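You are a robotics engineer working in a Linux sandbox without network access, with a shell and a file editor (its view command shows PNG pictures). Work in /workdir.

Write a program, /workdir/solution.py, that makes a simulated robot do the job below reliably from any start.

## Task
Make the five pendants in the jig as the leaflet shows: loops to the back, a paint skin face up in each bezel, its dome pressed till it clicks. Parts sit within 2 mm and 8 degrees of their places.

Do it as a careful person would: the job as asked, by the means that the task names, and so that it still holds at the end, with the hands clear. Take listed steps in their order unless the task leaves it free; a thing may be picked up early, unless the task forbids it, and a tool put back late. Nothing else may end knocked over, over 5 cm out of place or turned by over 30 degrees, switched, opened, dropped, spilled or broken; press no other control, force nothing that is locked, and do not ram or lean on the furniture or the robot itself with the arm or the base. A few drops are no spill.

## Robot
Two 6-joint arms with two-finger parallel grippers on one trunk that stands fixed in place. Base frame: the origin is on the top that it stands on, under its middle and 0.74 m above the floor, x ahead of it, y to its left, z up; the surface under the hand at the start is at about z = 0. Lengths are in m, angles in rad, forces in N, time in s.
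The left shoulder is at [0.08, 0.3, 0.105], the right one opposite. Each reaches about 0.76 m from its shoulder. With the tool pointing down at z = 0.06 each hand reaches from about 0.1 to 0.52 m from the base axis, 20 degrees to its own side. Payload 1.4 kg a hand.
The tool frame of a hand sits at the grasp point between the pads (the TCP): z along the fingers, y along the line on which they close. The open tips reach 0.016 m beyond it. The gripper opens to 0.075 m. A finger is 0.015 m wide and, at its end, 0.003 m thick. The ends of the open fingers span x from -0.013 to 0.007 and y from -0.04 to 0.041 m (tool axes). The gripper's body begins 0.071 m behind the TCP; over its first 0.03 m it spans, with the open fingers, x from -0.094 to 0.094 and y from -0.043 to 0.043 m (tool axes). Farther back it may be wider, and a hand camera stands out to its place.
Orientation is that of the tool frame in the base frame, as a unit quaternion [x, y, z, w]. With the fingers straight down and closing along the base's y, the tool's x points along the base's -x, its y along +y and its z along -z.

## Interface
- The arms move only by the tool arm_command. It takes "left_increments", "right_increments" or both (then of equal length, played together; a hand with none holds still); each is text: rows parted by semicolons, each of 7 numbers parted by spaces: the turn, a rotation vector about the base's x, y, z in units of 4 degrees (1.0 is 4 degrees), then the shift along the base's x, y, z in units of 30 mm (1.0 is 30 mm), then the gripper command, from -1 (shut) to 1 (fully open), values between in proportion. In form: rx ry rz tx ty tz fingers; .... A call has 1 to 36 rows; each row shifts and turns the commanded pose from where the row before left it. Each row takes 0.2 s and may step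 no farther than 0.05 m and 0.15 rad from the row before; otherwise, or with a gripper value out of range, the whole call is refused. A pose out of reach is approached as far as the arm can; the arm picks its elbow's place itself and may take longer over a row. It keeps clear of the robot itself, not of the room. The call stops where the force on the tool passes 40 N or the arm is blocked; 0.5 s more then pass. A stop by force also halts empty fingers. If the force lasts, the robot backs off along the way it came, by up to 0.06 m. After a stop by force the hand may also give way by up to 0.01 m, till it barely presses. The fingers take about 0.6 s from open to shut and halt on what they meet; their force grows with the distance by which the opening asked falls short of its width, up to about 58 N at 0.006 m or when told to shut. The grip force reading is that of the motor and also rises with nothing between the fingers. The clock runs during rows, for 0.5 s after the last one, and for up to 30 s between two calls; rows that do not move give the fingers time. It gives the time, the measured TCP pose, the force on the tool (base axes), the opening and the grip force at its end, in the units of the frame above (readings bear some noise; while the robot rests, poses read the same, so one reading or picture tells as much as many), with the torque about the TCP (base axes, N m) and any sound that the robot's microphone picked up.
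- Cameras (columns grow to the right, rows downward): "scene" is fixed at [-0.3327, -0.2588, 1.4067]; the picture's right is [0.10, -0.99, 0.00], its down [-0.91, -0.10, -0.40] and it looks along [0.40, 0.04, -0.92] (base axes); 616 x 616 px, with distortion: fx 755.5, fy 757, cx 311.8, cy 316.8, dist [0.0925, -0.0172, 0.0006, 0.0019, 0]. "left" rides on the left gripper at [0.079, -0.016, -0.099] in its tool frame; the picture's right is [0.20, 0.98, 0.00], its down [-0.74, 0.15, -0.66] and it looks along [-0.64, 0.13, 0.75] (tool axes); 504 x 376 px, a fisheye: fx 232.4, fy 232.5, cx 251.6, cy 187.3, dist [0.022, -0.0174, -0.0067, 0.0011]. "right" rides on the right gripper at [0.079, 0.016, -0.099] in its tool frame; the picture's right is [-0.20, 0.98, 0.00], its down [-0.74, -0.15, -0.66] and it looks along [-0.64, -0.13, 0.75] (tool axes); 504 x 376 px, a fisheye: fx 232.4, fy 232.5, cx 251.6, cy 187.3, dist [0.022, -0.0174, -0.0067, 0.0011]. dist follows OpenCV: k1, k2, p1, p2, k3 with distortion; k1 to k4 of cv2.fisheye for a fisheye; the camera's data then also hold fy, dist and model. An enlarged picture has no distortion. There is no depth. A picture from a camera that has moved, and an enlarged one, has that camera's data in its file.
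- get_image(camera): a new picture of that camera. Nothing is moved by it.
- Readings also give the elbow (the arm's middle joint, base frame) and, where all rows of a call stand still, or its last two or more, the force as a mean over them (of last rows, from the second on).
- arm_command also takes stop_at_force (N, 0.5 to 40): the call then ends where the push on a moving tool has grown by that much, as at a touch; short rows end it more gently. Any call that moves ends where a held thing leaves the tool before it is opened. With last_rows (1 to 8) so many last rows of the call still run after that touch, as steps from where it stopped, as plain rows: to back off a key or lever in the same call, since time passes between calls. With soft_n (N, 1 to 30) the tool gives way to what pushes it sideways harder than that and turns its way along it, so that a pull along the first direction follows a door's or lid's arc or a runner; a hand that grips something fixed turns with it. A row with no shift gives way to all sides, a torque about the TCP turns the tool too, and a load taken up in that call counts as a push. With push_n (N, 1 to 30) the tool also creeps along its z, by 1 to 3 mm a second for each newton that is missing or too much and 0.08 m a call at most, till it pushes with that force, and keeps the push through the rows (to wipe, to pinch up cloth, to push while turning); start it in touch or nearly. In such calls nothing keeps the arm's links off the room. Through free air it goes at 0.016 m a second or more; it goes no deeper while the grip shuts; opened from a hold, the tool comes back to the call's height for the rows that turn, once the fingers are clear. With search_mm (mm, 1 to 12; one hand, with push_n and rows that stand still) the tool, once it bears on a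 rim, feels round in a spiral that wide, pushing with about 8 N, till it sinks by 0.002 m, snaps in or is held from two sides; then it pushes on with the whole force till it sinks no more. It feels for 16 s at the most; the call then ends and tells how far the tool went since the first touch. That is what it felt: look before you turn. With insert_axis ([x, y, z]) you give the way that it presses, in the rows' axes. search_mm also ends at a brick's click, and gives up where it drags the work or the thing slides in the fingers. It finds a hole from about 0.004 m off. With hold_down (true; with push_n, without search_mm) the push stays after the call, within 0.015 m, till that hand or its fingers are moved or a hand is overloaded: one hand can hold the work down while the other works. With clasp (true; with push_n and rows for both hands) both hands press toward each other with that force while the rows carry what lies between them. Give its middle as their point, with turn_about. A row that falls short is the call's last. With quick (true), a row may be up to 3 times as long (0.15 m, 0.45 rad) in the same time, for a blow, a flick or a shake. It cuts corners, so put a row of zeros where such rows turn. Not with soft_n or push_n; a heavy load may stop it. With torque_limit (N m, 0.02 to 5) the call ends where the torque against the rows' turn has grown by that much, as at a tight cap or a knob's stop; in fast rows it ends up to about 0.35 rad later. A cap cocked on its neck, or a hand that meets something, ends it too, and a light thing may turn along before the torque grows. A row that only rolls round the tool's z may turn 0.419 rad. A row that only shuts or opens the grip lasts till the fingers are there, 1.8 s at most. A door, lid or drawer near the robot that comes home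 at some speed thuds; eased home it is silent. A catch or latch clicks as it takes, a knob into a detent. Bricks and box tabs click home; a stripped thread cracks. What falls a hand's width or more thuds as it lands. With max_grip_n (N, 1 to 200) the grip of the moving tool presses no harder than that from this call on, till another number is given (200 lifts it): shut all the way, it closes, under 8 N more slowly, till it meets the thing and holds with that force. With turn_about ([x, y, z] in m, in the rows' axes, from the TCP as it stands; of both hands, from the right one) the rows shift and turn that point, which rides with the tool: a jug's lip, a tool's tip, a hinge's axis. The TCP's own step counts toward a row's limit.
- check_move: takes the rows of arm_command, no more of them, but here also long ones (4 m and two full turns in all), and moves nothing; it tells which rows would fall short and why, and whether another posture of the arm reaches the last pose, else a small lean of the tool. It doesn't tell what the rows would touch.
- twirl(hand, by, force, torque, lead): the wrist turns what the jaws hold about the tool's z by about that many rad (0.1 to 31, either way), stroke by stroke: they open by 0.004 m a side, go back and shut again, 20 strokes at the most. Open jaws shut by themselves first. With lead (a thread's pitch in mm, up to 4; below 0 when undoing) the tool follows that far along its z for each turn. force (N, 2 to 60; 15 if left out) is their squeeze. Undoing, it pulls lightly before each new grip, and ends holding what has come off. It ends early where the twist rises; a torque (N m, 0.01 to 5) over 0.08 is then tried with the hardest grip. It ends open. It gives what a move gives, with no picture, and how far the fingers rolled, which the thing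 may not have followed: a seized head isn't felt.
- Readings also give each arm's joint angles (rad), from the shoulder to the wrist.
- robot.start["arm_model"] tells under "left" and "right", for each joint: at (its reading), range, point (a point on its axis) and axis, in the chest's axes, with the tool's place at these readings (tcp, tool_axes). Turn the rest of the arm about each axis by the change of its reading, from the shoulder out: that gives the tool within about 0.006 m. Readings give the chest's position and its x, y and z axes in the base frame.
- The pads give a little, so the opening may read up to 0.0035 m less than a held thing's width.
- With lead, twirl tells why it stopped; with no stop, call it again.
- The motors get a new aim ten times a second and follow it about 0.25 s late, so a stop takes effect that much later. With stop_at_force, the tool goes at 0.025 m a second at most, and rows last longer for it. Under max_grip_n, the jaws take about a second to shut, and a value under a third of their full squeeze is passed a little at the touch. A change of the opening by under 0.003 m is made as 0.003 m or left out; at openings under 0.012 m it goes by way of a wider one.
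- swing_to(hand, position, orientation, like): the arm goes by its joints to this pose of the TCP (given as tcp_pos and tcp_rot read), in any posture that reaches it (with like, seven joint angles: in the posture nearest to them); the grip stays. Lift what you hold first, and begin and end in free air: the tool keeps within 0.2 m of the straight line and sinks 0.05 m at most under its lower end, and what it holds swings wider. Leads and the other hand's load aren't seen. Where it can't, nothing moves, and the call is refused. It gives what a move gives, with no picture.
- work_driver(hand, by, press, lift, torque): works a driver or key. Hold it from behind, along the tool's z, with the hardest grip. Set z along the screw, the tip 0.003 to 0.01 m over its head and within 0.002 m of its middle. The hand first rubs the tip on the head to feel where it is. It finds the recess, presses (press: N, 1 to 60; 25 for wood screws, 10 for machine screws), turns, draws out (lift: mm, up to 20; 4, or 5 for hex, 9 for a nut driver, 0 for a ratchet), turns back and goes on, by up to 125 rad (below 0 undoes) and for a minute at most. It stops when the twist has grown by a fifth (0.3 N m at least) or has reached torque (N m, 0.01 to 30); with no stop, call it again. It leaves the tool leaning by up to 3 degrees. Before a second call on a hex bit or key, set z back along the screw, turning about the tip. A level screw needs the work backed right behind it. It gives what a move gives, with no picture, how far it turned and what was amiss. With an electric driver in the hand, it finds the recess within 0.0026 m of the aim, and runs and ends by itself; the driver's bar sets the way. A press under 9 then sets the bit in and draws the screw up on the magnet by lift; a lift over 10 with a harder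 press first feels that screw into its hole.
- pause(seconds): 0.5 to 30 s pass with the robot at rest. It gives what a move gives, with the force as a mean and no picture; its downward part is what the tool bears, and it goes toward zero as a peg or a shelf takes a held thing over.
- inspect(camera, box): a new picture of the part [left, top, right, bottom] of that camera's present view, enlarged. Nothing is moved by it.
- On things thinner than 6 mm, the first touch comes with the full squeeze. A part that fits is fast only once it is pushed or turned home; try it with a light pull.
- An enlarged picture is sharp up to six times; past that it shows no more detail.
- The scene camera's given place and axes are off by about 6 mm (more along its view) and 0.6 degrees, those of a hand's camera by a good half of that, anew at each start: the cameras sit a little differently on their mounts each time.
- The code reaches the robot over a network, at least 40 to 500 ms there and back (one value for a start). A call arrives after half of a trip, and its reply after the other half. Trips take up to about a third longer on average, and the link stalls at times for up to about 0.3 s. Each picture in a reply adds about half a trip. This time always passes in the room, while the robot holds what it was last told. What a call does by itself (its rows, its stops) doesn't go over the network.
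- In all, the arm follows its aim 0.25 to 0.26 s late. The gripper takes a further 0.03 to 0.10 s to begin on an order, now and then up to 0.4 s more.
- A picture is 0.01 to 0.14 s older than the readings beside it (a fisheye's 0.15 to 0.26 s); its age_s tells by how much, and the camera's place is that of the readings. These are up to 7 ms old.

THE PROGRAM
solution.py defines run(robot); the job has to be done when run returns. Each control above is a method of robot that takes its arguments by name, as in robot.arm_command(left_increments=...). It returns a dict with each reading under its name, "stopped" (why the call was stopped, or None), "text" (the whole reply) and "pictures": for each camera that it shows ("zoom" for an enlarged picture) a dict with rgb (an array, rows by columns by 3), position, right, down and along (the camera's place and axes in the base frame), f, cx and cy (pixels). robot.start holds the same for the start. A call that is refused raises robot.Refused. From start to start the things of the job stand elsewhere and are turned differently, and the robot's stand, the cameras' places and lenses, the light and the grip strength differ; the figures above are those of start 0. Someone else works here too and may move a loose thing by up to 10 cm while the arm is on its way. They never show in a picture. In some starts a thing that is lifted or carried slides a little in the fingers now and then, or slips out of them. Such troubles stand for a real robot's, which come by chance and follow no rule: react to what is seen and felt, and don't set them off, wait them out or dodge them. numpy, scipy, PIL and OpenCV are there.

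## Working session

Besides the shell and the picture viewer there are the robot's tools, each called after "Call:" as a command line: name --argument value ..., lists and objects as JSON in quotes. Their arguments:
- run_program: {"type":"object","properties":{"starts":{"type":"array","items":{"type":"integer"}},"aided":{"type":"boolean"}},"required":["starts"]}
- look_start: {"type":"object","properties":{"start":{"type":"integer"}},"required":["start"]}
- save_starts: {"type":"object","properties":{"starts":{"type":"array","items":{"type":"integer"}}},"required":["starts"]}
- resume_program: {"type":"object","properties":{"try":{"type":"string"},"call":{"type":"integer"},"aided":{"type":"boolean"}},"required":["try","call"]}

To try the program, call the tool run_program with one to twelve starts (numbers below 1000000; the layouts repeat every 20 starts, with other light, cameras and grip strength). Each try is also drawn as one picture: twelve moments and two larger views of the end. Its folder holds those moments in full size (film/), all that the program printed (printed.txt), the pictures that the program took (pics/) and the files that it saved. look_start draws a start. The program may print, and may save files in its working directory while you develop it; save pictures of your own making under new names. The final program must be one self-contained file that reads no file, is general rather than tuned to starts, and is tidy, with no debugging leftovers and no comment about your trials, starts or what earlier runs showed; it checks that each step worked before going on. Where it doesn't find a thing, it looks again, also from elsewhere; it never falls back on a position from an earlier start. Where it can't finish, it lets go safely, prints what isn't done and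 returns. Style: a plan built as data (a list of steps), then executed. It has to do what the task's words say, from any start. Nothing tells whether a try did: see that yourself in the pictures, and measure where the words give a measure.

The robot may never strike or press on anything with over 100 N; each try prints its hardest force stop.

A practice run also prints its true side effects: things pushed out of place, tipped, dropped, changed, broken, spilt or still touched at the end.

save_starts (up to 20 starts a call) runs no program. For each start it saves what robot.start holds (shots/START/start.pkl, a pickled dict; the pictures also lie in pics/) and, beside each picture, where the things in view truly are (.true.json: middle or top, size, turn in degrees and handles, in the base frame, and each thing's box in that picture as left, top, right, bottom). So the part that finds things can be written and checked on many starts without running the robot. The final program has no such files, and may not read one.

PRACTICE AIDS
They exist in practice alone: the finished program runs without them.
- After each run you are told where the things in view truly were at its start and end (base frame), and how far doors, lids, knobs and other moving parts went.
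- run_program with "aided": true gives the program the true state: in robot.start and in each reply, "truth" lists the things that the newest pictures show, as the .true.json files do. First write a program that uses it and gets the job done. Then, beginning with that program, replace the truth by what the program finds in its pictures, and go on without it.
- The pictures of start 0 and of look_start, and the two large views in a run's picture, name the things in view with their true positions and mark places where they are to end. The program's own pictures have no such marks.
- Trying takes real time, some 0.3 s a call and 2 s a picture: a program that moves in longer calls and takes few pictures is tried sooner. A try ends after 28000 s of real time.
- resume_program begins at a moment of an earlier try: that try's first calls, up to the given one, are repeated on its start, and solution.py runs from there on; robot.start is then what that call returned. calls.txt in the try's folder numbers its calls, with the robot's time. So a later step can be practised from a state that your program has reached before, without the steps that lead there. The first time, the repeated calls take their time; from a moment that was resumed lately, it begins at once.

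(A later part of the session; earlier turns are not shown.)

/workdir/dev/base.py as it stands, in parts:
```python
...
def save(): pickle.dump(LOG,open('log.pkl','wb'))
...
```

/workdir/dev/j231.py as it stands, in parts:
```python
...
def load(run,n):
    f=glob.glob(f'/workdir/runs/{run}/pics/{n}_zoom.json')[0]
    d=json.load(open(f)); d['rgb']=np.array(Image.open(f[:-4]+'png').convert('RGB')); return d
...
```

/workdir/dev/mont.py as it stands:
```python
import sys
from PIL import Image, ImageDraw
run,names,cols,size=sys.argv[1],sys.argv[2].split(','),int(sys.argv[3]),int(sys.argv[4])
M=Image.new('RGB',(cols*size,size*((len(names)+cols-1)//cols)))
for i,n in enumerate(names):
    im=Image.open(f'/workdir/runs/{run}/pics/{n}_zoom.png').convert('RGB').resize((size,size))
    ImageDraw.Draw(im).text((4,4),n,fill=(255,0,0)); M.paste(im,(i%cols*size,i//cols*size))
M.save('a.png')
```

View /workdir/dev/a.png

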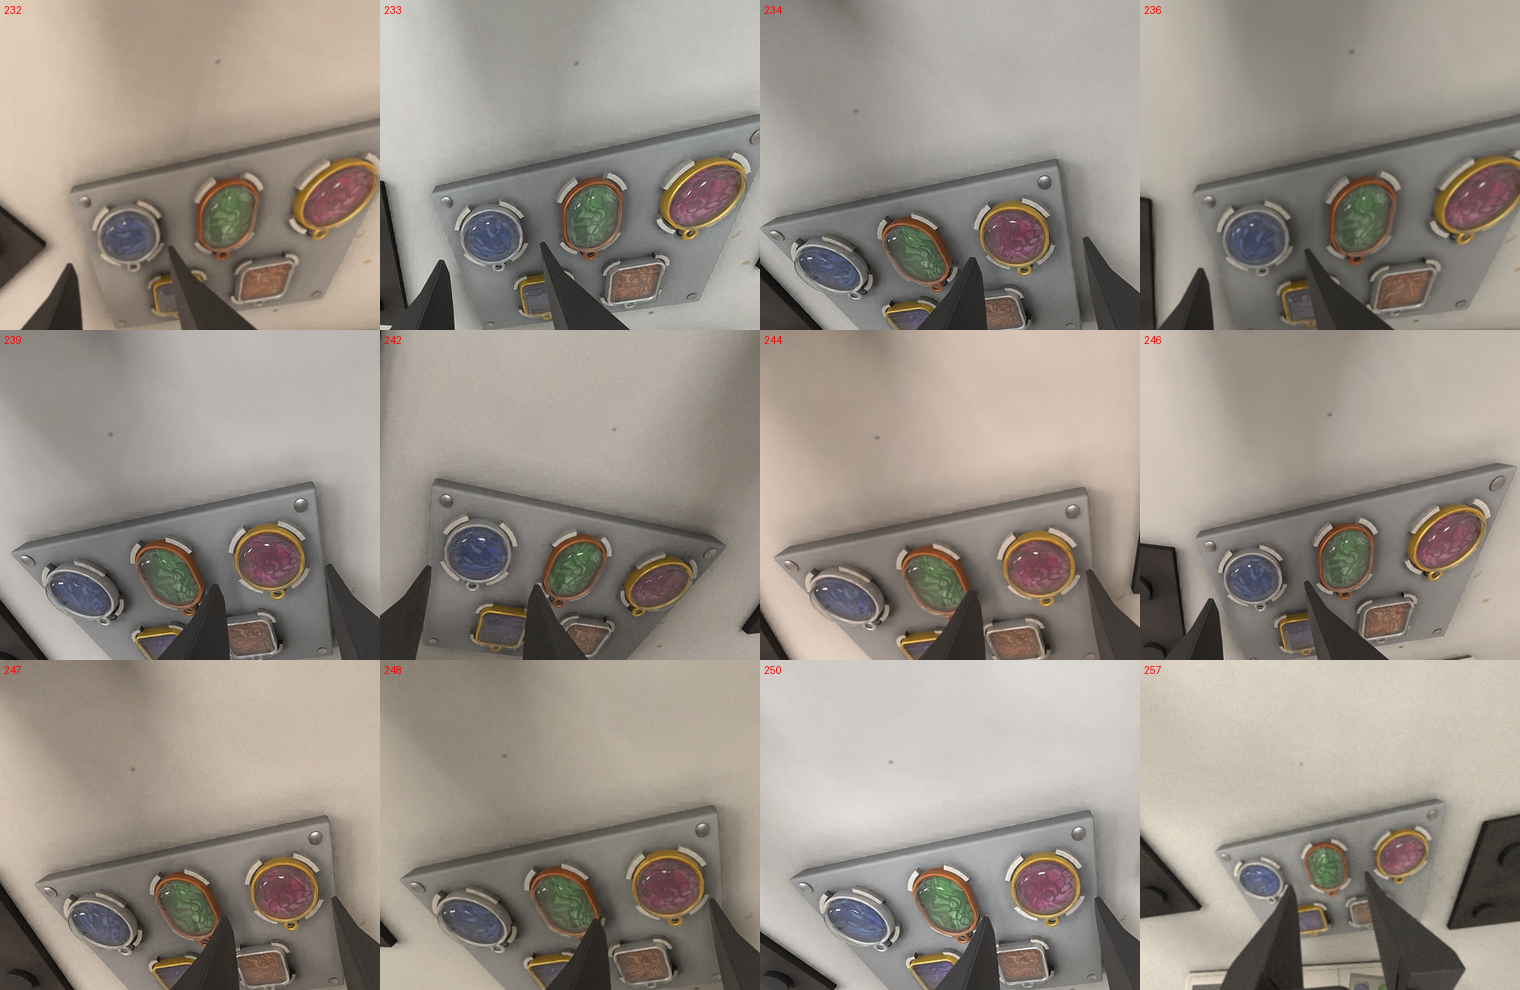

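View /workdir/runs/067_start257/film.png

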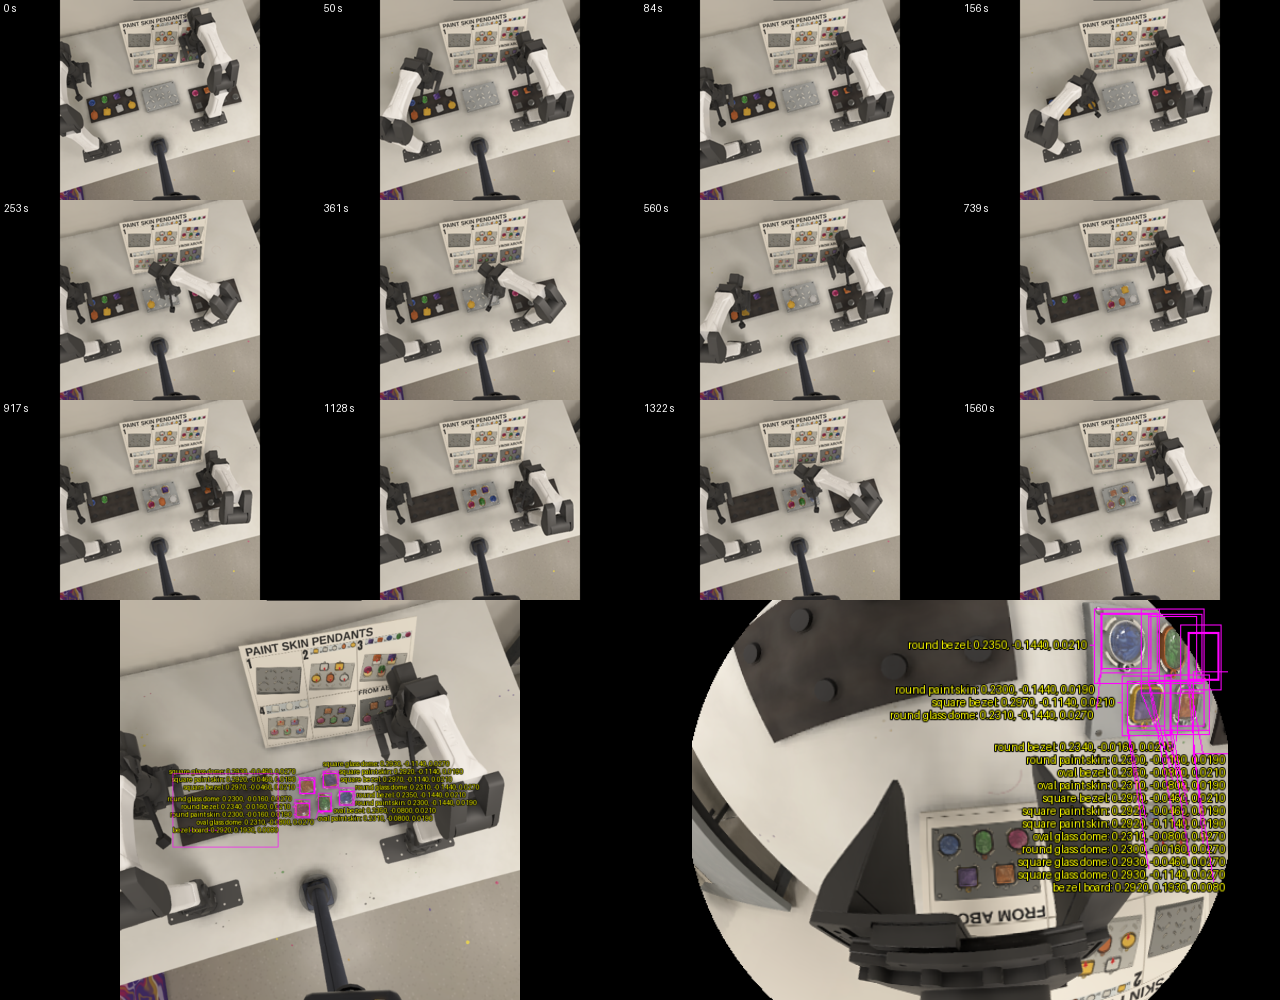

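```bash
cd /workdir/dev && python3 - <<'E'
import glob,json
r='/workdir/runs/067_start257'
fs=sorted(glob.glob(r+'/pics/*_zoom.json'),key=lambda f:int(f.split('/')[-1].split('_')[0]))
for f in fs:
    n=int(f.split('/')[-1].split('_')[0]); d=json.load(open(f))
    if 120<n<300: print(n,[round(v,2) for v in d['position']],int(d['f']),end=' | ')
E
```

```text
121 [0.02, -0.01, 1.05] 1006 | 125 [0.25, -0.19, 0.23] 203 | 126 [0.02, -0.01, 1.05] 1052 | 127 [0.02, -0.01, 1.05] 2006 | 128 [0.02, -0.01, 1.05] 2020 | 131 [0.2, -0.28, 0.23] 635 | 133 [0.17, -0.39, 0.21] 249 | 134 [0.18, -0.39, 0.21] 284 | 137 [0.19, -0.28, 0.22] 270 | 138 [0.19, -0.28, 0.22] 275 | 142 [0.2, 0.28, 0.23] 640 | 144 [0.25, 0.26, 0.21] 258 | 145 [0.25, 0.26, 0.21] 292 | 149 [0.19, 0.05, 0.17] 316 | 150 [0.19, 0.05, 0.17] 781 | 153 [0.19, 0.06, 0.15] 1192 | 155 [0.19, 0.06, 0.14] 1134 | 159 [0.19, 0.06, 0.16] 1123 | 162 [0.17, -0.04, 0.17] 1134 | 163 [0.17, -0.04, 0.17] 290 | 166 [0.16, -0.04, 0.15] 637 | 168 [0.16, -0.04, 0.14] 616 | 170 [0.16, -0.04, 0.14] 606 | 173 [0.16, -0.03, 0.14] 614 | 176 [0.16, -0.03, 0.16] 661 | 183 [0.32, 0.04, 0.18] 242 | 184 [0.32, 0.04, 0.18] 767 | 186 [0.32, 0.03, 0.16] 1208 | 189 [0.32, 0.03, 0.15] 1146 | 192 [0.32, 0.03, 0.16] 1123 | 196 [0.21, -0.2, 0.16] 1123 | 197 [0.21, -0.2, 0.16] 273 | 199 [0.22, -0.19, 0.16] 661 | 201 [0.22, -0.19, 0.15] 635 | 204 [0.22, -0.19, 0.15] 629 | 207 [0.22, -0.19, 0.17] 692 | 213 [0.16, -0.1, 0.17] 288 | 214 [0.16, -0.1, 0.17] 725 | 219 [0.18, -0.1, 0.16] 273 | 220 [0.18, -0.1, 0.16] 725 | 225 [0.19, -0.08, 0.16] 275 | 226 [0.19, -0.08, 0.16] 741 | 230 [0.18, -0.1, 0.16] 273 | 231 [0.18, -0.1, 0.16] 728 | 236 [0.19, -0.08, 0.16] 275 | 237 [0.19, -0.08, 0.16] 743 | 239 [0.19, -0.08, 0.14] 1178 | 241 [0.19, -0.08, 0.13] 1147 | 249 [0.16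, -0.13, 0.16] 294 | 250 [0.16, -0.13, 0.16] 685 | 256 [0.19, -0.08, 0.16] 276 | 257 [0.19, -0.08, 0.16] 738 | 262 [0.19, -0.08, 0.16] 275 | 263 [0.19, -0.08, 0.16] 740 | 267 [0.18, -0.1, 0.16] 271 | 268 [0.18, -0.1, 0.16] 721 | 273 [0.18, -0.1, 0.16] 272 | 274 [0.18, -0.1, 0.16] 730 | 277 [0.18, -0.1, 0.14] 1179 | 279 [0.18, -0.1, 0.13] 1147 | 282 [0.17, -0.1, 0.16] 1136 | 285 [0.2, 0.15, 0.15] 1136 | 286 [0.2, 0.15, 0.15] 277 | 289 [0.21, 0.14, 0.14] 1136 | 290 [0.21, 0.14, 0.14] 269 | 292 [0.21, 0.14, 0.14] 1136 | 293 [0.21, 0.14, 0.14] 271 | 295 [0.21, 0.14, 0.13] 1136 | 296 [0.21, 0.14, 0.13] 268 | 
```

```bash
cd /workdir/dev && python3 mont.py 067_start257 192,204,207,214,241,250,279,282 4 320
```

```text
(no output)
```

View /workdir/dev/a.png

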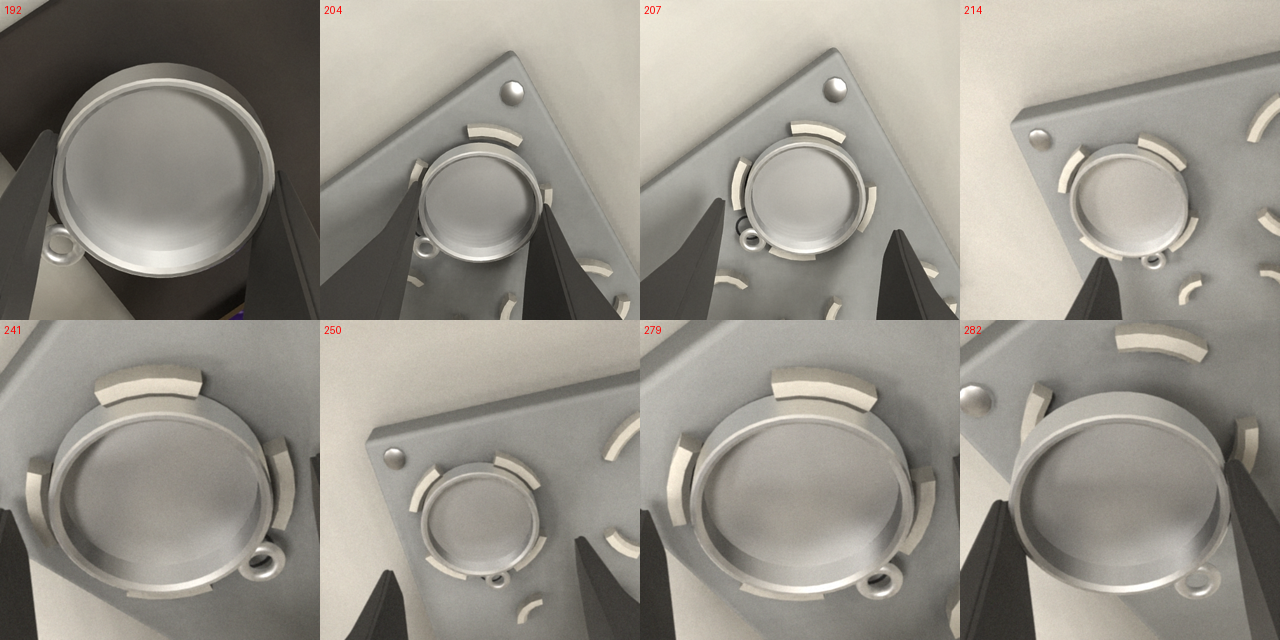

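Call:
run_program --starts '[260,261,263,265,269,271,275,278,253,262,270,254]' --aided false

```text
start 260: the program ran to its end; ended at 1058 s after 527 calls; force stops 0; side effects: none; picture: runs/068_start260/film.png
truly, at the start (base frame, m): round bezel middle [0.184, -0.075, 0.02], turned -101.0 degrees; round paint skin middle [0.204, -0.432, 0.016], turned -93.0 degrees; oval bezel middle [0.253, 0.122, 0.02], turned -115.0 degrees; oval paint skin middle [0.296, 0.034, 0.016], turned -114.0 degrees; round bezel middle [0.254, -0.1, 0.02], turned -105.0 degrees; round paint skin middle [0.319, 0.1, 0.016], turned -109.0 degrees; square bezel middle [0.207, -0.009, 0.02], turned -102.0 degrees; square paint skin middle [0.213, -0.501, 0.016], turned -78.0 degrees; square bezel middle [0.229, 0.056, 0.02], turned -121.0 degrees; square paint skin middle [0.273, -0.032, 0.016], turned -99.0 degrees; round glass dome middle [0.139, -0.51, 0.021], turned -91.0 degrees; oval glass dome middle [0.222, -0.571, 0.021], turned -87.0 degrees; round glass dome middle [0.157, -0.649, 0.021], turned -83.0 degrees; square glass dome middle [0.131, -0.441, 0.021], turned -79.0 degrees; square glass dome middle [0.148, -0.58, 0.021], turned -75.0 degrees; leaflet middle [0.506, -0.311, 0.133], turned -98.0 degrees
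truly, at the end (base frame, m): round bezel middle [0.235, -0.216, 0.021], turned -89.0 degrees; round paint skin middle [0.231, -0.215, 0.019], turned -91.0 degrees; oval bezel middle [0.235, -0.28, 0.021], turned -91.0 degrees; oval paint skin middle [0.231, -0.28, 0.019], turned -91.0 degrees; round bezel middle [0.235, -0.344, 0.021], turned -92.0 degrees; round paint skin middle [0.231, -0.344, 0.019], turned -51.0 degrees; square bezel middle [0.297, -0.246, 0.021], turned -91.0 degrees; square paint skin middle [0.293, -0.246, 0.019], turned -90.0 degrees; square bezel middle [0.297, -0.314, 0.021], turned -90.0 degrees; square paint skin middle [0.293, -0.314, 0.019], turned -90.0 degrees; round glass dome middle [0.231, -0.344, 0.027], turned -92.0 degrees; oval glass dome middle [0.231, -0.28, 0.027], turned -92.0 degrees; round glass dome middle [0.231, -0.216, 0.027], turned -83.0 degrees; square glass dome middle [0.293, -0.314, 0.027], turned -91.0 degrees; square glass dome middle [0.293, -0.246, 0.027], turned -90.0 degrees; leaflet middle [0.506, -0.311, 0.133], turned -98.0 degrees
To seat the copper oval bezel: the right arm was halted: stopped in row 5 (right hand): the held thing left the tool; the commanded pose is now the measured one.

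start 261: the program ran to its end; ended at 846 s after 495 calls; force stops 0; side effects: none; picture: runs/068_start261/film.png
truly, at the start (base frame, m): round bezel middle [0.193, -0.127, 0.02], turned -61.0 degrees; round paint skin middle [0.242, -0.449, 0.016], turned -124.0 degrees; oval bezel middle [0.118, 0.068, 0.02], turned -75.0 degrees; oval paint skin middle [0.208, 0.028, 0.016], turned -74.0 degrees; round bezel middle [0.262, -0.101, 0.02], turned -65.0 degrees; round paint skin middle [0.183, 0.094, 0.016], turned -69.0 degrees; square bezel middle [0.168, -0.062, 0.02], turned -62.0 degrees; square paint skin middle [0.214, -0.513, 0.016], turned -109.0 degrees; square bezel middle [0.143, 0.002, 0.02], turned -81.0 degrees; square paint skin middle [0.234, -0.037, 0.016], turned -59.0 degrees; round glass dome middle [0.146, -0.483, 0.021], turned -122.0 degrees; oval glass dome middle [0.185, -0.577, 0.021], turned -118.0 degrees; round glass dome middle [0.089, -0.611, 0.021], turned -114.0 degrees; square glass dome middle [0.174, -0.419, 0.021], turned -110.0 degrees; square glass dome middle [0.118, -0.547, 0.021], turned -106.0 degrees; leaflet middle [0.502, -0.167, 0.133], turned -90.0 degrees
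truly, at the end (base frame, m): round bezel middle [0.235, -0.216, 0.021], turned -90.0 degrees; round paint skin middle [0.231, -0.216, 0.019], turned -122.0 degrees; oval bezel middle [0.235, -0.28, 0.021], turned -90.0 degrees; oval paint skin middle [0.23, -0.28, 0.019], turned -88.0 degrees; round bezel middle [0.235, -0.344, 0.021], turned -90.0 degrees; round paint skin middle [0.23, -0.345, 0.019], turned -85.0 degrees; square bezel middle [0.297, -0.246, 0.021], turned -90.0 degrees; square paint skin middle [0.293, -0.247, 0.019], turned -91.0 degrees; square bezel middle [0.297, -0.314, 0.021], turned -90.0 degrees; square paint skin middle [0.292, -0.313, 0.019], turned -90.0 degrees; round glass dome middle [0.231, -0.216, 0.027], turned -122.0 degrees; oval glass dome middle [0.23, -0.28, 0.027], turned -91.0 degrees; round glass dome middle [0.231, -0.344, 0.027], turned -99.0 degrees; square glass dome middle [0.293, -0.246, 0.027], turned 180.0 degrees; square glass dome middle [0.292, -0.314, 0.027], turned -91.0 degrees; leaflet middle [0.502, -0.167, 0.133], turned -90.0 degrees

start 263: the program ran to its end; ended at 941 s after 511 calls; force stops 0; side effects: none; picture: runs/068_start263/film.png
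truly, at the start (base frame, m): round bezel middle [0.185, 0.155, 0.02], turned -85.0 degrees; round paint skin middle [0.274, -0.234, 0.016], turned -103.0 degrees; oval bezel middle [0.194, 0.364, 0.02], turned -99.0 degrees; oval paint skin middle [0.261, 0.291, 0.016], turned -98.0 degrees; round bezel middle [0.259, 0.152, 0.02], turned -89.0 degrees; round paint skin middle [0.264, 0.361, 0.016], turned -93.0 degrees; square bezel middle [0.188, 0.225, 0.02], turned -86.0 degrees; square paint skin middle [0.271, -0.304, 0.016], turned -88.0 degrees; square bezel middle [0.191, 0.294, 0.02], turned -105.0 degrees; square paint skin middle [0.258, 0.222, 0.016], turned -83.0 degrees; round glass dome middle [0.197, -0.301, 0.021], turned -101.0 degrees; oval glass dome middle [0.267, -0.374, 0.021], turned -97.0 degrees; round glass dome middle [0.19, -0.44, 0.021], turned -93.0 degrees; square glass dome middle [0.2, -0.231, 0.021], turned -89.0 degrees; dome board middle [0.232, -0.337, 0.008], turned -93.0 degrees; bezel board middle [0.223, 0.258, 0.008], turned -93.0 degrees
truly, at the end (base frame, m): round bezel middle [0.234, 0.034, 0.021], turned -90.0 degrees; round paint skin middle [0.231, 0.033, 0.019], turned -105.0 degrees; oval bezel middle [0.234, -0.03, 0.021], turned -90.0 degrees; oval paint skin middle [0.231, -0.03, 0.019], turned -91.0 degrees; round bezel middle [0.234, -0.094, 0.021], turned -91.0 degrees; round paint skin middle [0.23, -0.094, 0.019], turned -152.0 degrees; square bezel middle [0.297, 0.004, 0.021], turned -91.0 degrees; square paint skin middle [0.293, 0.004, 0.019], turned -90.0 degrees; square bezel middle [0.297, -0.064, 0.021], turned -91.0 degrees; square paint skin middle [0.293, -0.065, 0.019], turned -180.0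 degrees; round glass dome middle [0.23, 0.034, 0.027], turned -73.0 degrees; oval glass dome middle [0.23, -0.03, 0.027], turned -90.0 degrees; round glass dome middle [0.23, -0.094, 0.027], turned -96.0 degrees; square glass dome middle [0.293, 0.004, 0.027], turned -91.0 degrees; square glass dome middle [0.293, -0.064, 0.027], turned 0.0 degrees; dome board middle [0.232, -0.337, 0.008], turned -93.0 degrees

start 265: the program ran to its end; ended at 1236 s after 608 calls; force stops 0; side effects: none; picture: runs/068_start265/film.png
truly, at the start (base frame, m): round bezel middle [0.236, -0.011, 0.02], turned -57.0 degrees; round paint skin middle [0.332, -0.378, 0.016], turned -122.0 degrees; oval bezel middle [0.147, 0.178, 0.02], turned -71.0 degrees; oval paint skin middle [0.24, 0.145, 0.016], turned -70.0 degrees; round bezel middle [0.303, 0.02, 0.02], turned -61.0 degrees; round paint skin middle [0.21, 0.208, 0.016], turned -65.0 degrees; square bezel middle [0.206, 0.052, 0.02], turned -58.0 degrees; square paint skin middle [0.306, -0.443, 0.016], turned -107.0 degrees; square bezel middle [0.177, 0.114, 0.02], turned -77.0 degrees; square paint skin middle [0.27, 0.081, 0.016], turned -55.0 degrees; round glass dome middle [0.237, -0.415, 0.021], turned -120.0 degrees; oval glass dome middle [0.28, -0.508, 0.021], turned -116.0 degrees; round glass dome middle [0.185, -0.545, 0.021], turned -112.0 degrees; square glass dome middle [0.263, -0.35, 0.021], turned -108.0 degrees; square glass dome middle [0.211, -0.48, 0.021], turned -104.0 degrees; dome board middle [0.258, -0.461, 0.008], turned -112.0 degrees
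truly, at the end (base frame, m): round bezel middle [0.235, -0.116, 0.021], turned -91.0 degrees; round paint skin middle [0.231, -0.116, 0.019], turned -132.0 degrees; oval bezel middle [0.235, -0.18, 0.021], turned -91.0 degrees; oval paint skin middle [0.23, -0.18, 0.019], turned -91.0 degrees; round bezel middle [0.235, -0.244, 0.021], turned -90.0 degrees; round paint skin middle [0.231, -0.244, 0.019], turned -63.0 degrees; square bezel middle [0.297, -0.146, 0.021], turned -90.0 degrees; square paint skin middle [0.292, -0.146, 0.019], turned -91.0 degrees; square bezel middle [0.297, -0.214, 0.021], turned -90.0 degrees; square paint skin middle [0.292, -0.214, 0.019], turned -90.0 degrees; round glass dome middle [0.231, -0.244, 0.027], turned -119.0 degrees; oval glass dome middle [0.231, -0.18, 0.027], turned -90.0 degrees; round glass dome middle [0.231, -0.116, 0.027], turned -113.0 degrees; square glass dome middle [0.292, -0.146, 0.027], turned -90.0 degrees; square glass dome middle [0.293, -0.214, 0.027], turned -91.0 degrees; dome board middle [0.258, -0.461, 0.008], turned -112.0 degrees
To seat the pink round skin: the right arm was halted: stopped in row 12 (right hand): the held thing left the tool; the commanded pose is now the measured one.
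To seat the clear oval dome: the right arm was halted: stopped in row 7 (right hand): the held thing left the tool; the commanded pose is now the measured one.

start 269: the program ran to its end; ended at 988 s after 551 calls; force stops 0; side effects: none; picture: runs/068_start269/film.png
truly, at the start (base frame, m): round paint skin middle [0.225, -0.457, 0.016], turned -104.0 degrees; oval bezel middle [0.167, 0.104, 0.02], turned -77.0 degrees; oval paint skin middle [0.255, 0.061, 0.016], turned -76.0 degrees; round bezel middle [0.304, -0.07, 0.02], turned -67.0 degrees; round paint skin middle [0.233, 0.127, 0.016], turned -71.0 degrees; square bezel middle [0.211, -0.028, 0.02], turned -64.0 degrees; square paint skin middle [0.22, -0.527, 0.016], turned -89.0 degrees; square bezel middle [0.189, 0.037, 0.02], turned -83.0 degrees; square paint skin middle [0.278, -0.006, 0.016], turned -61.0 degrees; round glass dome middle [0.146, -0.521, 0.021], turned -102.0 degrees; oval glass dome middle [0.214, -0.596, 0.021], turned -98.0 degrees; round glass dome middle [0.135, -0.661, 0.021], turned -94.0 degrees; square glass dome middle [0.151, -0.451, 0.021], turned -90.0 degrees; square glass dome middle [0.141, -0.591, 0.021], turned -86.0 degrees; leaflet middle [0.5, -0.312, 0.133], turned -96.0 degrees; bezel board middle [0.232, 0.016, 0.008], turned -71.0 degrees
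truly, at the end (base frame, m): round bezel middle [0.235, -0.216, 0.021], turned -91.0 degrees; round paint skin middle [0.231, -0.216, 0.019], turned -102.0 degrees; oval bezel middle [0.235, -0.279, 0.021], turned -86.0 degrees; oval paint skin middle [0.231, -0.28, 0.019], turned -87.0 degrees; round bezel middle [0.235, -0.344, 0.021], turned -92.0 degrees; round paint skin middle [0.231, -0.344, 0.019], turned -110.0 degrees; square bezel middle [0.297, -0.246, 0.021], turned -90.0 degrees; square paint skin middle [0.292, -0.246, 0.019], turned -90.0 degrees; square bezel middle [0.297, -0.314, 0.021], turned -91.0 degrees; square paint skin middle [0.293, -0.314, 0.019], turned -92.0 degrees; round glass dome middle [0.231, -0.216, 0.027], turned -101.0 degrees; oval glass dome middle [0.231, -0.28, 0.027], turned 95.0 degrees; round glass dome middle [0.231, -0.344, 0.027], turned -96.0 degrees; square glass dome middle [0.293, -0.246, 0.027], turned -90.0 degrees; square glass dome middle [0.293, -0.314, 0.027], turned -92.0 degrees; leaflet middle [0.5, -0.312, 0.133], turned -96.0 degrees
To seat the copper oval bezel: the right arm was halted: stopped in row 5 (right hand): the held thing left the tool; the commanded pose is now the measured one.
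To seat the copper oval bezel: the right arm was halted: stopped in row 16 (right hand): the held thing left the tool; the commanded pose is now the measured one.
To seat the blue round skin: the right hand does not settle where it should.
To seat the clear oval dome: the right arm was halted: stopped in row 8 (right hand): the held thing left the tool; the commanded pose is now the measured one.
To seat the clear square dome: the right arm was halted: stopped in row 6 (right hand): the held thing left the tool; the commanded pose is now the measured one.

start 271: the program ran to its end; ended at 934 s after 506 calls; force stops 0; side effects: none; picture: runs/068_start271/film.png
truly, at the start (base frame, m): round bezel middle [0.172, -0.139, 0.02], turned -64.0 degrees; round paint skin middle [0.252, -0.445, 0.016], turned -120.0 degrees; oval bezel middle [0.109, 0.06, 0.02], turned -78.0 degrees; oval paint skin middle [0.197, 0.015, 0.016], turned -77.0 degrees; round bezel middle [0.243, -0.116, 0.02], turned -68.0 degrees; round paint skin middle [0.175, 0.082, 0.016], turned -72.0 degrees; square bezel middle [0.151, -0.072, 0.02], turned -65.0 degrees; square paint skin middle [0.228, -0.511, 0.016], turned -105.0 degrees; square bezel middle [0.13, -0.007, 0.02], turned -84.0 degrees; square paint skin middle [0.218, -0.051, 0.016], turned -62.0 degrees; round glass dome middle [0.159, -0.485, 0.021], turned -118.0 degrees; oval glass dome middle [0.204, -0.576, 0.021], turned -114.0 degrees; round glass dome middle [0.11, -0.616, 0.021], turned -110.0 degrees; square glass dome middle [0.183, -0.419, 0.021], turned -106.0 degrees; square glass dome middle [0.134, -0.55, 0.021], turned -102.0 degrees; dome board middle [0.181, -0.531, 0.008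], turned -110.0 degrees
truly, at the end (base frame, m): round bezel middle [0.235, -0.216, 0.021], turned -91.0 degrees; round paint skin middle [0.231, -0.216, 0.019], turned -119.0 degrees; oval bezel middle [0.235, -0.28, 0.021], turned -88.0 degrees; oval paint skin middle [0.231, -0.28, 0.019], turned -86.0 degrees; round bezel middle [0.235, -0.344, 0.021], turned -90.0 degrees; round paint skin middle [0.23, -0.344, 0.019], turned -75.0 degrees; square bezel middle [0.297, -0.246, 0.021], turned -90.0 degrees; square paint skin middle [0.293, -0.246, 0.019], turned -90.0 degrees; square bezel middle [0.297, -0.314, 0.021], turned -90.0 degrees; square paint skin middle [0.293, -0.315, 0.019], turned -90.0 degrees; round glass dome middle [0.23, -0.344, 0.027], turned -119.0 degrees; oval glass dome middle [0.231, -0.28, 0.027], turned -87.0 degrees; round glass dome middle [0.231, -0.216, 0.027], turned -112.0 degrees; square glass dome middle [0.293, -0.246, 0.027], turned -90.0 degrees; square glass dome middle [0.293, -0.314, 0.027], turned -90.0 degrees; leaflet middle [0.474, -0.368, 0.133], turned -90.0 degrees
To seat the purple square skin: the right arm was halted: stopped in row 7 (right hand): the held thing left the tool; the commanded pose is now the measured one.
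To seat the clear oval dome: the right arm was halted: stopped in row 8 (right hand): the held thing left the tool; the commanded pose is now the measured one.

start 275: the program ran to its end; ended at 1250 s after 654 calls; force stops 0; side effects: none; picture: runs/068_start275/film.png
truly, at the start (base frame, m): round bezel middle [0.178, 0.129, 0.02], turned -84.0 degrees; round paint skin middle [0.266, -0.259, 0.016], turned -109.0 degrees; oval bezel middle [0.185, 0.338, 0.02], turned -98.0 degrees; oval paint skin middle [0.253, 0.266, 0.016], turned -97.0 degrees; round bezel middle [0.252, 0.126, 0.02], turned -88.0 degrees; round paint skin middle [0.255, 0.336, 0.016], turned -92.0 degrees; square bezel middle [0.18, 0.199, 0.02], turned -85.0 degrees; square paint skin middle [0.255, -0.328, 0.016], turned -94.0 degrees; square bezel middle [0.183, 0.268, 0.02], turned -104.0 degrees; square paint skin middle [0.25, 0.196, 0.016], turned -82.0 degrees; round glass dome middle [0.182, -0.317, 0.021], turned -107.0 degrees; oval glass dome middle [0.244, -0.397, 0.021], turned -103.0 degrees; round glass dome middle [0.16, -0.455, 0.021], turned -99.0 degrees; square glass dome middle [0.193, -0.248, 0.021], turned -95.0 degrees; bezel board middle [0.214, 0.233, 0.008], turned -92.0 degrees; dome board middle [0.213, -0.357, 0.008], turned -99.0 degrees
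truly, at the end (base frame, m): round bezel middle [0.235, -0.016, 0.021], turned -90.0 degrees; round paint skin middle [0.23, -0.015, 0.019], turned -111.0 degrees; oval bezel middle [0.234, -0.08, 0.021], turned -91.0 degrees; oval paint skin middle [0.23, -0.08, 0.019], turned 90.0 degrees; round bezel middle [0.235, -0.144, 0.021], turned -89.0 degrees; round paint skin middle [0.231, -0.143, 0.019], turned -47.0 degrees; square bezel middle [0.297, -0.046, 0.021], turned -90.0 degrees; square paint skin middle [0.292, -0.046, 0.019], turned -90.0 degrees; square bezel middle [0.297, -0.114, 0.021], turned -90.0 degrees; square paint skin middle [0.292, -0.114, 0.019], turned -178.0 degrees; round glass dome middle [0.231, -0.016, 0.027], turned -65.0 degrees; oval glass dome middle [0.23, -0.08, 0.027], turned -90.0 degrees; round glass dome middle [0.231, -0.144, 0.027], turned -100.0 degrees; square glass dome middle [0.293, -0.046, 0.027], turned -90.0 degrees; square glass dome middle [0.293, -0.114, 0.027], turned 0.0 degrees; dome board middle [0.213, -0.357, 0.008], turned -99.0 degrees

start 278: the program ran to its end; ended at 890 s after 476 calls; force stops 0; side effects: none; picture: runs/068_start278/film.png
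truly, at the start (base frame, m): round bezel middle [0.208, 0.183, 0.02], turned -99.0 degrees; round paint skin middle [0.309, -0.263, 0.016], turned -123.0 degrees; oval bezel middle [0.268, 0.383, 0.02], turned -113.0 degrees; oval paint skin middle [0.315, 0.296, 0.016], turned -112.0 degrees; round bezel middle [0.279, 0.161, 0.02], turned -103.0 degrees; round paint skin middle [0.335, 0.363, 0.016], turned -107.0 degrees; square bezel middle [0.228, 0.25, 0.02], turned -100.0 degrees; square paint skin middle [0.282, -0.328, 0.016], turned -108.0 degrees; square bezel middle [0.248, 0.315, 0.02], turned -119.0 degrees; square paint skin middle [0.295, 0.229, 0.016], turned -97.0 degrees; round glass dome middle [0.214, -0.299, 0.021], turned -121.0 degrees; oval glass dome middle [0.255, -0.392, 0.021], turned -117.0 degrees; round glass dome middle [0.16, -0.429, 0.021], turned -113.0 degrees; square glass dome middle [0.241, -0.235, 0.021], turned -109.0 degrees; square glass dome middle [0.187, -0.364, 0.021], turned -105.0 degrees; bezel board middle [0.27, 0.273, 0.008], turned -107.0 degrees
truly, at the end (base frame, m): round bezel middle [0.234, 0.034, 0.021], turned -91.0 degrees; round paint skin middle [0.23, 0.034, 0.019], turned -136.0 degrees; oval bezel middle [0.235, -0.03, 0.021], turned -89.0 degrees; oval paint skin middle [0.231, -0.031, 0.019], turned -88.0 degrees; round bezel middle [0.235, -0.094, 0.021], turned -92.0 degrees; round paint skin middle [0.23, -0.094, 0.019], turned -167.0 degrees; square bezel middle [0.297, 0.004, 0.021], turned -90.0 degrees; square paint skin middle [0.292, 0.004, 0.019], turned -91.0 degrees; square bezel middle [0.297, -0.064, 0.021], turned -91.0 degrees; square paint skin middle [0.292, -0.064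, 0.019], turned -180.0 degrees; round glass dome middle [0.23, -0.094, 0.027], turned -89.0 degrees; oval glass dome middle [0.231, -0.03, 0.027], turned -87.0 degrees; round glass dome middle [0.23, 0.034, 0.027], turned -110.0 degrees; square glass dome middle [0.293, -0.064, 0.027], turned -91.0 degrees; square glass dome middle [0.292, 0.004, 0.027], turned 179.0 degrees; bezel board middle [0.27, 0.273, 0.008], turned -107.0 degrees

start 253: the program ran to its end; ended at 811 s after 451 calls; force stops 0; side effects: none; picture: runs/068_start253/film.png
truly, at the start (base frame, m): round bezel middle [0.212, -0.109, 0.02], turned -81.0 degrees; round paint skin middle [0.28, -0.468, 0.016], turned -118.0 degrees; oval bezel middle [0.21, 0.1, 0.02], turned -95.0 degrees; oval paint skin middle [0.281, 0.031, 0.016], turned -94.0 degrees; round bezel middle [0.286, -0.108, 0.02], turned -85.0 degrees; round paint skin middle [0.28, 0.101, 0.016], turned -89.0 degrees; square bezel middle [0.211, -0.039, 0.02], turned -82.0 degrees; square paint skin middle [0.259, -0.534, 0.016], turned -103.0 degrees; square bezel middle [0.211, 0.03, 0.02], turned -101.0 degrees; square paint skin middle [0.281, -0.039, 0.016], turned -79.0 degrees; round glass dome middle [0.188, -0.512, 0.021], turned -116.0 degrees; oval glass dome middle [0.237, -0.601, 0.021], turned -112.0 degrees; round glass dome middle [0.146, -0.645, 0.021], turned -108.0 degrees; square glass dome middle [0.21, -0.445, 0.021], turned -104.0 degrees; square glass dome middle [0.167, -0.578, 0.021], turned -100.0 degrees; leaflet middle [0.486, -0.341, 0.133], turned -96.0 degrees
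truly, at the end (base frame, m): round bezel middle [0.235, -0.216, 0.021], turned -90.0 degrees; round paint skin middle [0.23, -0.216, 0.019], turned -118.0 degrees; oval bezel middle [0.235, -0.28, 0.021], turned -89.0 degrees; oval paint skin middle [0.23, -0.28, 0.019], turned -90.0 degrees; round bezel middle [0.235, -0.344, 0.021], turned -89.0 degrees; round paint skin middle [0.231, -0.344, 0.019], turned -119.0 degrees; square bezel middle [0.297, -0.246, 0.021], turned -90.0 degrees; square paint skin middle [0.293, -0.246, 0.019], turned -91.0 degrees; square bezel middle [0.297, -0.314, 0.021], turned -90.0 degrees; square paint skin middle [0.292, -0.314, 0.019], turned -90.0 degrees; round glass dome middle [0.231, -0.344, 0.027], turned -115.0 degrees; oval glass dome middle [0.231, -0.28, 0.027], turned -89.0 degrees; round glass dome middle [0.231, -0.216, 0.027], turned -108.0 degrees; square glass dome middle [0.293, -0.314, 0.027], turned -90.0 degrees; square glass dome middle [0.293, -0.246, 0.027], turned -91.0 degrees; leaflet middle [0.486, -0.341, 0.133], turned -96.0 degrees

start 262: the program ran to its end; ended at 917 s after 488 calls; force stops 0; side effects: none; picture: runs/068_start262/film.png
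truly, at the start (base frame, m): round bezel middle [0.167, 0.409, 0.02], turned -63.0 degrees; round paint skin middle [0.234, 0.047, 0.016], turned -112.0 degrees; oval bezel middle [0.098, 0.606, 0.02], turned -77.0 degrees; oval paint skin middle [0.187, 0.564, 0.016], turned -76.0 degrees; round bezel middle [0.237, 0.433, 0.02], turned -67.0 degrees; round paint skin middle [0.164, 0.63, 0.016], turned -71.0 degrees; square bezel middle [0.144, 0.475, 0.02], turned -64.0 degrees; square paint skin middle [0.219, -0.022, 0.016], turned -97.0 degrees; square bezel middle [0.121, 0.54, 0.02], turned -83.0 degrees; square paint skin middle [0.21, 0.498, 0.016], turned -61.0 degrees; round glass dome middle [0.147, -0.006, 0.021], turned -110.0 degrees; oval glass dome middle [0.204, -0.09, 0.021], turned -106.0 degrees; round glass dome middle [0.117, -0.143, 0.021], turned -102.0 degrees; square glass dome middle [0.162, 0.063, 0.021], turned -98.0 degrees; square glass dome middle [0.132, -0.074, 0.021], turned -94.0 degrees; leaflet middle [0.515, 0.315, 0.133], turned -96.0 degrees
truly, at the end (base frame, m): round bezel middle [0.235, 0.284, 0.021], turned -91.0 degrees; round paint skin middle [0.231, 0.284, 0.019], turned -113.0 degrees; oval bezel middle [0.235, 0.22, 0.021], turned -90.0 degrees; oval paint skin middle [0.231, 0.22, 0.019], turned -92.0 degrees; round bezel middle [0.235, 0.156, 0.021], turned -90.0 degrees; round paint skin middle [0.23, 0.155, 0.019], turned -70.0 degrees; square bezel middle [0.297, 0.254, 0.021], turned -90.0 degrees; square paint skin middle [0.292, 0.254, 0.019], turned -89.0 degrees; square bezel middle [0.297, 0.186, 0.021], turned -89.0 degrees; square paint skin middle [0.292, 0.186, 0.019], turned -90.0 degrees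; round glass dome middle [0.231, 0.284, 0.027], turned -111.0 degrees; oval glass dome middle [0.231, 0.22, 0.027], turned -89.0 degrees; round glass dome middle [0.231, 0.156, 0.027], turned -27.0 degrees; square glass dome middle [0.293, 0.254, 0.027], turned -90.0 degrees; square glass dome middle [0.293, 0.186, 0.027], turned -90.0 degrees; leaflet middle [0.515, 0.315, 0.133], turned -96.0 degrees

start 270: the program ran to its end; ended at 1017 s after 538 calls; force stops 0; side effects: none; picture: runs/068_start270/film.png
truly, at the start (base frame, m): round bezel middle [0.149, -0.006, 0.02], turned -92.0 degrees; round paint skin middle [0.284, -0.375, 0.016], turned -88.0 degrees; oval bezel middle [0.184, 0.2, 0.02], turned -106.0 degrees; oval paint skin middle [0.242, 0.12, 0.016], turned -105.0 degrees; round bezel middle [0.222, -0.019, 0.02], turned -96.0 degrees; round paint skin middle [0.253, 0.189, 0.016], turned -100.0 degrees; square bezel middle [0.161, 0.063, 0.02], turned -93.0 degrees; square paint skin middle [0.298, -0.444, 0.016], turned -73.0 degrees; square bezel middle [0.173, 0.131, 0.02], turned -112.0 degrees; square paint skin middle [0.23, 0.051, 0.016], turned -90.0 degrees; round glass dome middle [0.226, -0.459, 0.021], turned -86.0 degrees; oval glass dome middle [0.312, -0.512, 0.021], turned -82.0 degrees; round glass dome middle [0.254, -0.596, 0.021], turned -78.0 degrees; square glass dome middle [0.211, -0.39, 0.021], turned -74.0 degrees; square glass dome middle [0.24, -0.527, 0.021], turned -70.0 degrees; dome board middle [0.269, -0.486, 0.008], turned -78.0 degrees
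truly, at the end (base frame, m): round bezel middle [0.234, -0.116, 0.021], turned -91.0 degrees; round paint skin middle [0.231, -0.116, 0.019], turned -89.0 degrees; oval bezel middle [0.235, -0.179, 0.021], turned -88.0 degrees; oval paint skin middle [0.231, -0.179, 0.019], turned -90.0 degrees; round bezel middle [0.235, -0.244, 0.021], turned -91.0 degrees; round paint skin middle [0.231, -0.244, 0.019], turned -101.0 degrees; square bezel middle [0.297, -0.146, 0.021], turned -89.0 degrees; square paint skin middle [0.293, -0.146, 0.019], turned 3.0 degrees; square bezel middle [0.297, -0.214, 0.021], turned -90.0 degrees; square paint skin middle [0.292, -0.214, 0.019], turned -91.0 degrees; round glass dome middle [0.231, -0.244, 0.027], turned -87.0 degrees; oval glass dome middle [0.231, -0.18, 0.027], turned -89.0 degrees; round glass dome middle [0.23, -0.116, 0.027], turned -79.0 degrees; square glass dome middle [0.293, -0.214, 0.027], turned -90.0 degrees; square glass dome middle [0.293, -0.146, 0.027], turned -88.0 degrees; dome board middle [0.269, -0.486, 0.008], turned -78.0 degrees
To seat the silver round bezel: the right arm was halted: stopped in row 15 (right hand): the held thing left the tool; the commanded pose is now the measured one.
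To seat the green oval skin: the right arm was halted: stopped in row 14 (right hand): the held thing left the tool; the commanded pose is now the measured one.

start 254: the program ran to its end; ended at 1126 s after 519 calls; force stops 0; side effects: none; picture: runs/068_start254/film.png
truly, at the start (base frame, m): round bezel middle [0.136, -0.075, 0.02], turned -87.0 degrees; round paint skin middle [0.306, -0.462, 0.016], turned -107.0 degrees; oval bezel middle [0.153, 0.133, 0.02], turned -101.0 degrees; oval paint skin middle [0.217, 0.058, 0.016], turned -100.0 degrees; round bezel middle [0.21, -0.081, 0.02], turned -91.0 degrees; round paint skin middle [0.222, 0.128, 0.016], turned -95.0 degrees; square bezel middle [0.141, -0.005, 0.02], turned -88.0 degrees; square paint skin middle [0.297, -0.531, 0.016], turned -92.0 degrees; square bezel middle [0.147, 0.063, 0.02], turned -107.0 degrees; square paint skin middle [0.211, -0.011, 0.016], turned -85.0 degrees; round glass dome middle [0.224, -0.522, 0.021], turned -105.0 degrees; oval glass dome middle [0.288, -0.6, 0.021], turned -101.0 degrees; round glass dome middle [0.206, -0.661, 0.021], turned -97.0 degrees; square glass dome middle [0.232, -0.452, 0.021], turned -93.0 degrees; square glass dome middle [0.215, -0.591, 0.021], turned -89.0 degrees; leaflet middle [0.507, -0.322, 0.133], turned -93.0 degrees
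truly, at the end (base frame, m): round bezel middle [0.235, -0.216, 0.021], turned -90.0 degrees; round paint skin middle [0.23, -0.216, 0.019], turned -106.0 degrees; oval bezel middle [0.235, -0.28, 0.021], turned -90.0 degrees; oval paint skin middle [0.231, -0.28, 0.019], turned -91.0 degrees; round bezel middle [0.235, -0.344, 0.021], turned -90.0 degrees; round paint skin middle [0.23, -0.344, 0.019], turned -140.0 degrees; square bezel middle [0.297, -0.246, 0.021], turned -90.0 degrees; square paint skin middle [0.292, -0.246, 0.019], turned -90.0 degrees; square bezel middle [0.297, -0.314, 0.021], turned -90.0 degrees; square paint skin middle [0.293, -0.313, 0.019], turned -90.0 degrees; round glass dome middle [0.23, -0.344, 0.027], turned -105.0 degrees; oval glass dome middle [0.23, -0.28, 0.027], turned -89.0 degrees; round glass dome middle [0.23, -0.216, 0.027], turned -99.0 degrees; square glass dome middle [0.293, -0.246, 0.027], turned -90.0 degrees; square glass dome middle [0.293, -0.314, 0.027], turned -90.0 degrees; leaflet middle [0.507, -0.322, 0.133], turned -93.0 degrees
To seat the gold square bezel: the right arm was halted: stopped in row 4 (right hand): the held thing left the tool; the commanded pose is now the measured one.
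```

```bash
cd /workdir && md5sum solution.py && wc -l solution.py && ls -d runs/068_start* && for d in runs/068_start*; do echo $d; ls $d | tr '\n' ' '; echo; ls $d/pics | grep png | tail -4 | tr '\n' ' '; echo; done | head -60
```

```text
ea32aab257141eec2d90c99ef516259e  solution.py
2199 solution.py
runs/068_start253
runs/068_start254
runs/068_start260
runs/068_start261
runs/068_start262
runs/068_start263
runs/068_start265
runs/068_start269
runs/068_start270
runs/068_start271
runs/068_start275
runs/068_start278
runs/068_start253
calls.txt film film.png pics printed.txt solution.py 
492_zoom.png 493_zoom.png 498_zoom.png 499_zoom.png 
runs/068_start254
calls.txt film film.png pics printed.txt solution.py 
570_zoom.png 571_zoom.png 575_zoom.png 576_zoom.png 
runs/068_start260
calls.txt film film.png pics printed.txt solution.py 
574_zoom.png 575_zoom.png 579_zoom.png 580_zoom.png 
runs/068_start261
calls.txt film film.png pics printed.txt solution.py 
537_zoom.png 538_zoom.png 542_zoom.png 543_zoom.png 
runs/068_start262
calls.txt film film.png pics printed.txt solution.py 
532_zoom.png 533_zoom.png 537_zoom.png 538_zoom.png 
runs/068_start263
calls.txt film film.png pics printed.txt solution.py 
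556_zoom.png 557_zoom.png 560_zoom.png 561_zoom.png 
runs/068_start265
calls.txt film film.png pics printed.txt solution.py 
659_zoom.png 660_zoom.png 663_zoom.png 664_zoom.png 
runs/068_start269
calls.txt film film.png pics printed.txt solution.py 
597_zoom.png 598_zoom.png 602_zoom.png 603_zoom.png 
runs/068_start270
calls.txt film film.png pics printed.txt solution.py 
587_zoom.png 588_zoom.png 591_zoom.png 592_zoom.png 
runs/068_start271
calls.txt film film.png pics printed.txt solution.py 
550_zoom.png 551_zoom.png 555_zoom.png 556_zoom.png 
runs/068_start275
calls.txt film film.png pics printed.txt solution.py 
706_zoom.png 707_zoom.png 710_zoom.png 711_zoom.png 
runs/068_start278
calls.txt film film.png pics printed.txt solution.py 
518_zoom.png 519_zoom.png 522_zoom.png 523_zoom.png 
```

```bash
cd /workdir && python3 -c "
import glob,os
from PIL import Image, ImageDraw
ds=sorted(glob.glob('runs/068_start*'))
W,H=520,390
M=Image.new('RGB',(W*3,H*4))
for i,d in enumerate(ds):
    ps=sorted(glob.glob(d+'/pics/*zoom.png'))[-4:]
    print(d,[Image.open(p).size for p in ps])
    im=Image.open(ps[-1]).convert('RGB'); im.thumbnail((W,H))
    ImageDraw.Draw(im).text((4,4),d[-3:],fill=(255,255,0))
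    M.paste(im,((i%3)*W,(i//3)*H))
M.save('dev/a.png')
"; for d in runs/068_start*; do cmp -s $d/solution.py solution.py && echo "$d same" ; grep -i -c "not done" $d/printed.txt; done | paste - -
```

```text
runs/068_start253 [(504, 504), (504, 504), (504, 504), (504, 504)]
runs/068_start254 [(504, 504), (504, 504), (504, 504), (504, 504)]
runs/068_start260 [(504, 504), (504, 504), (504, 504), (504, 504)]
runs/068_start261 [(504, 504), (504, 504), (504, 504), (504, 504)]
runs/068_start262 [(504, 504), (504, 504), (504, 504), (504, 504)]
runs/068_start263 [(504, 504), (504, 504), (504, 504), (504, 504)]
runs/068_start265 [(504, 504), (504, 504), (504, 504), (504, 504)]
runs/068_start269 [(504, 504), (504, 504), (504, 504), (504, 504)]
runs/068_start270 [(504, 504), (504, 504), (504, 504), (504, 504)]
runs/068_start271 [(504, 504), (504, 504), (504, 504), (504, 504)]
runs/068_start275 [(504, 504), (504, 504), (504, 504), (504, 504)]
runs/068_start278 [(504, 504), (504, 504), (504, 504), (504, 504)]
runs/068_start253 same	0
runs/068_start254 same	0
runs/068_start260 same	0
runs/068_start261 same	0
runs/068_start262 same	0
runs/068_start263 same	0
runs/068_start265 same	0
runs/068_start269 same	0
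runs/068_start270 same	0
runs/068_start271 same	0
runs/068_start275 same	0
runs/068_start278 same	0
```

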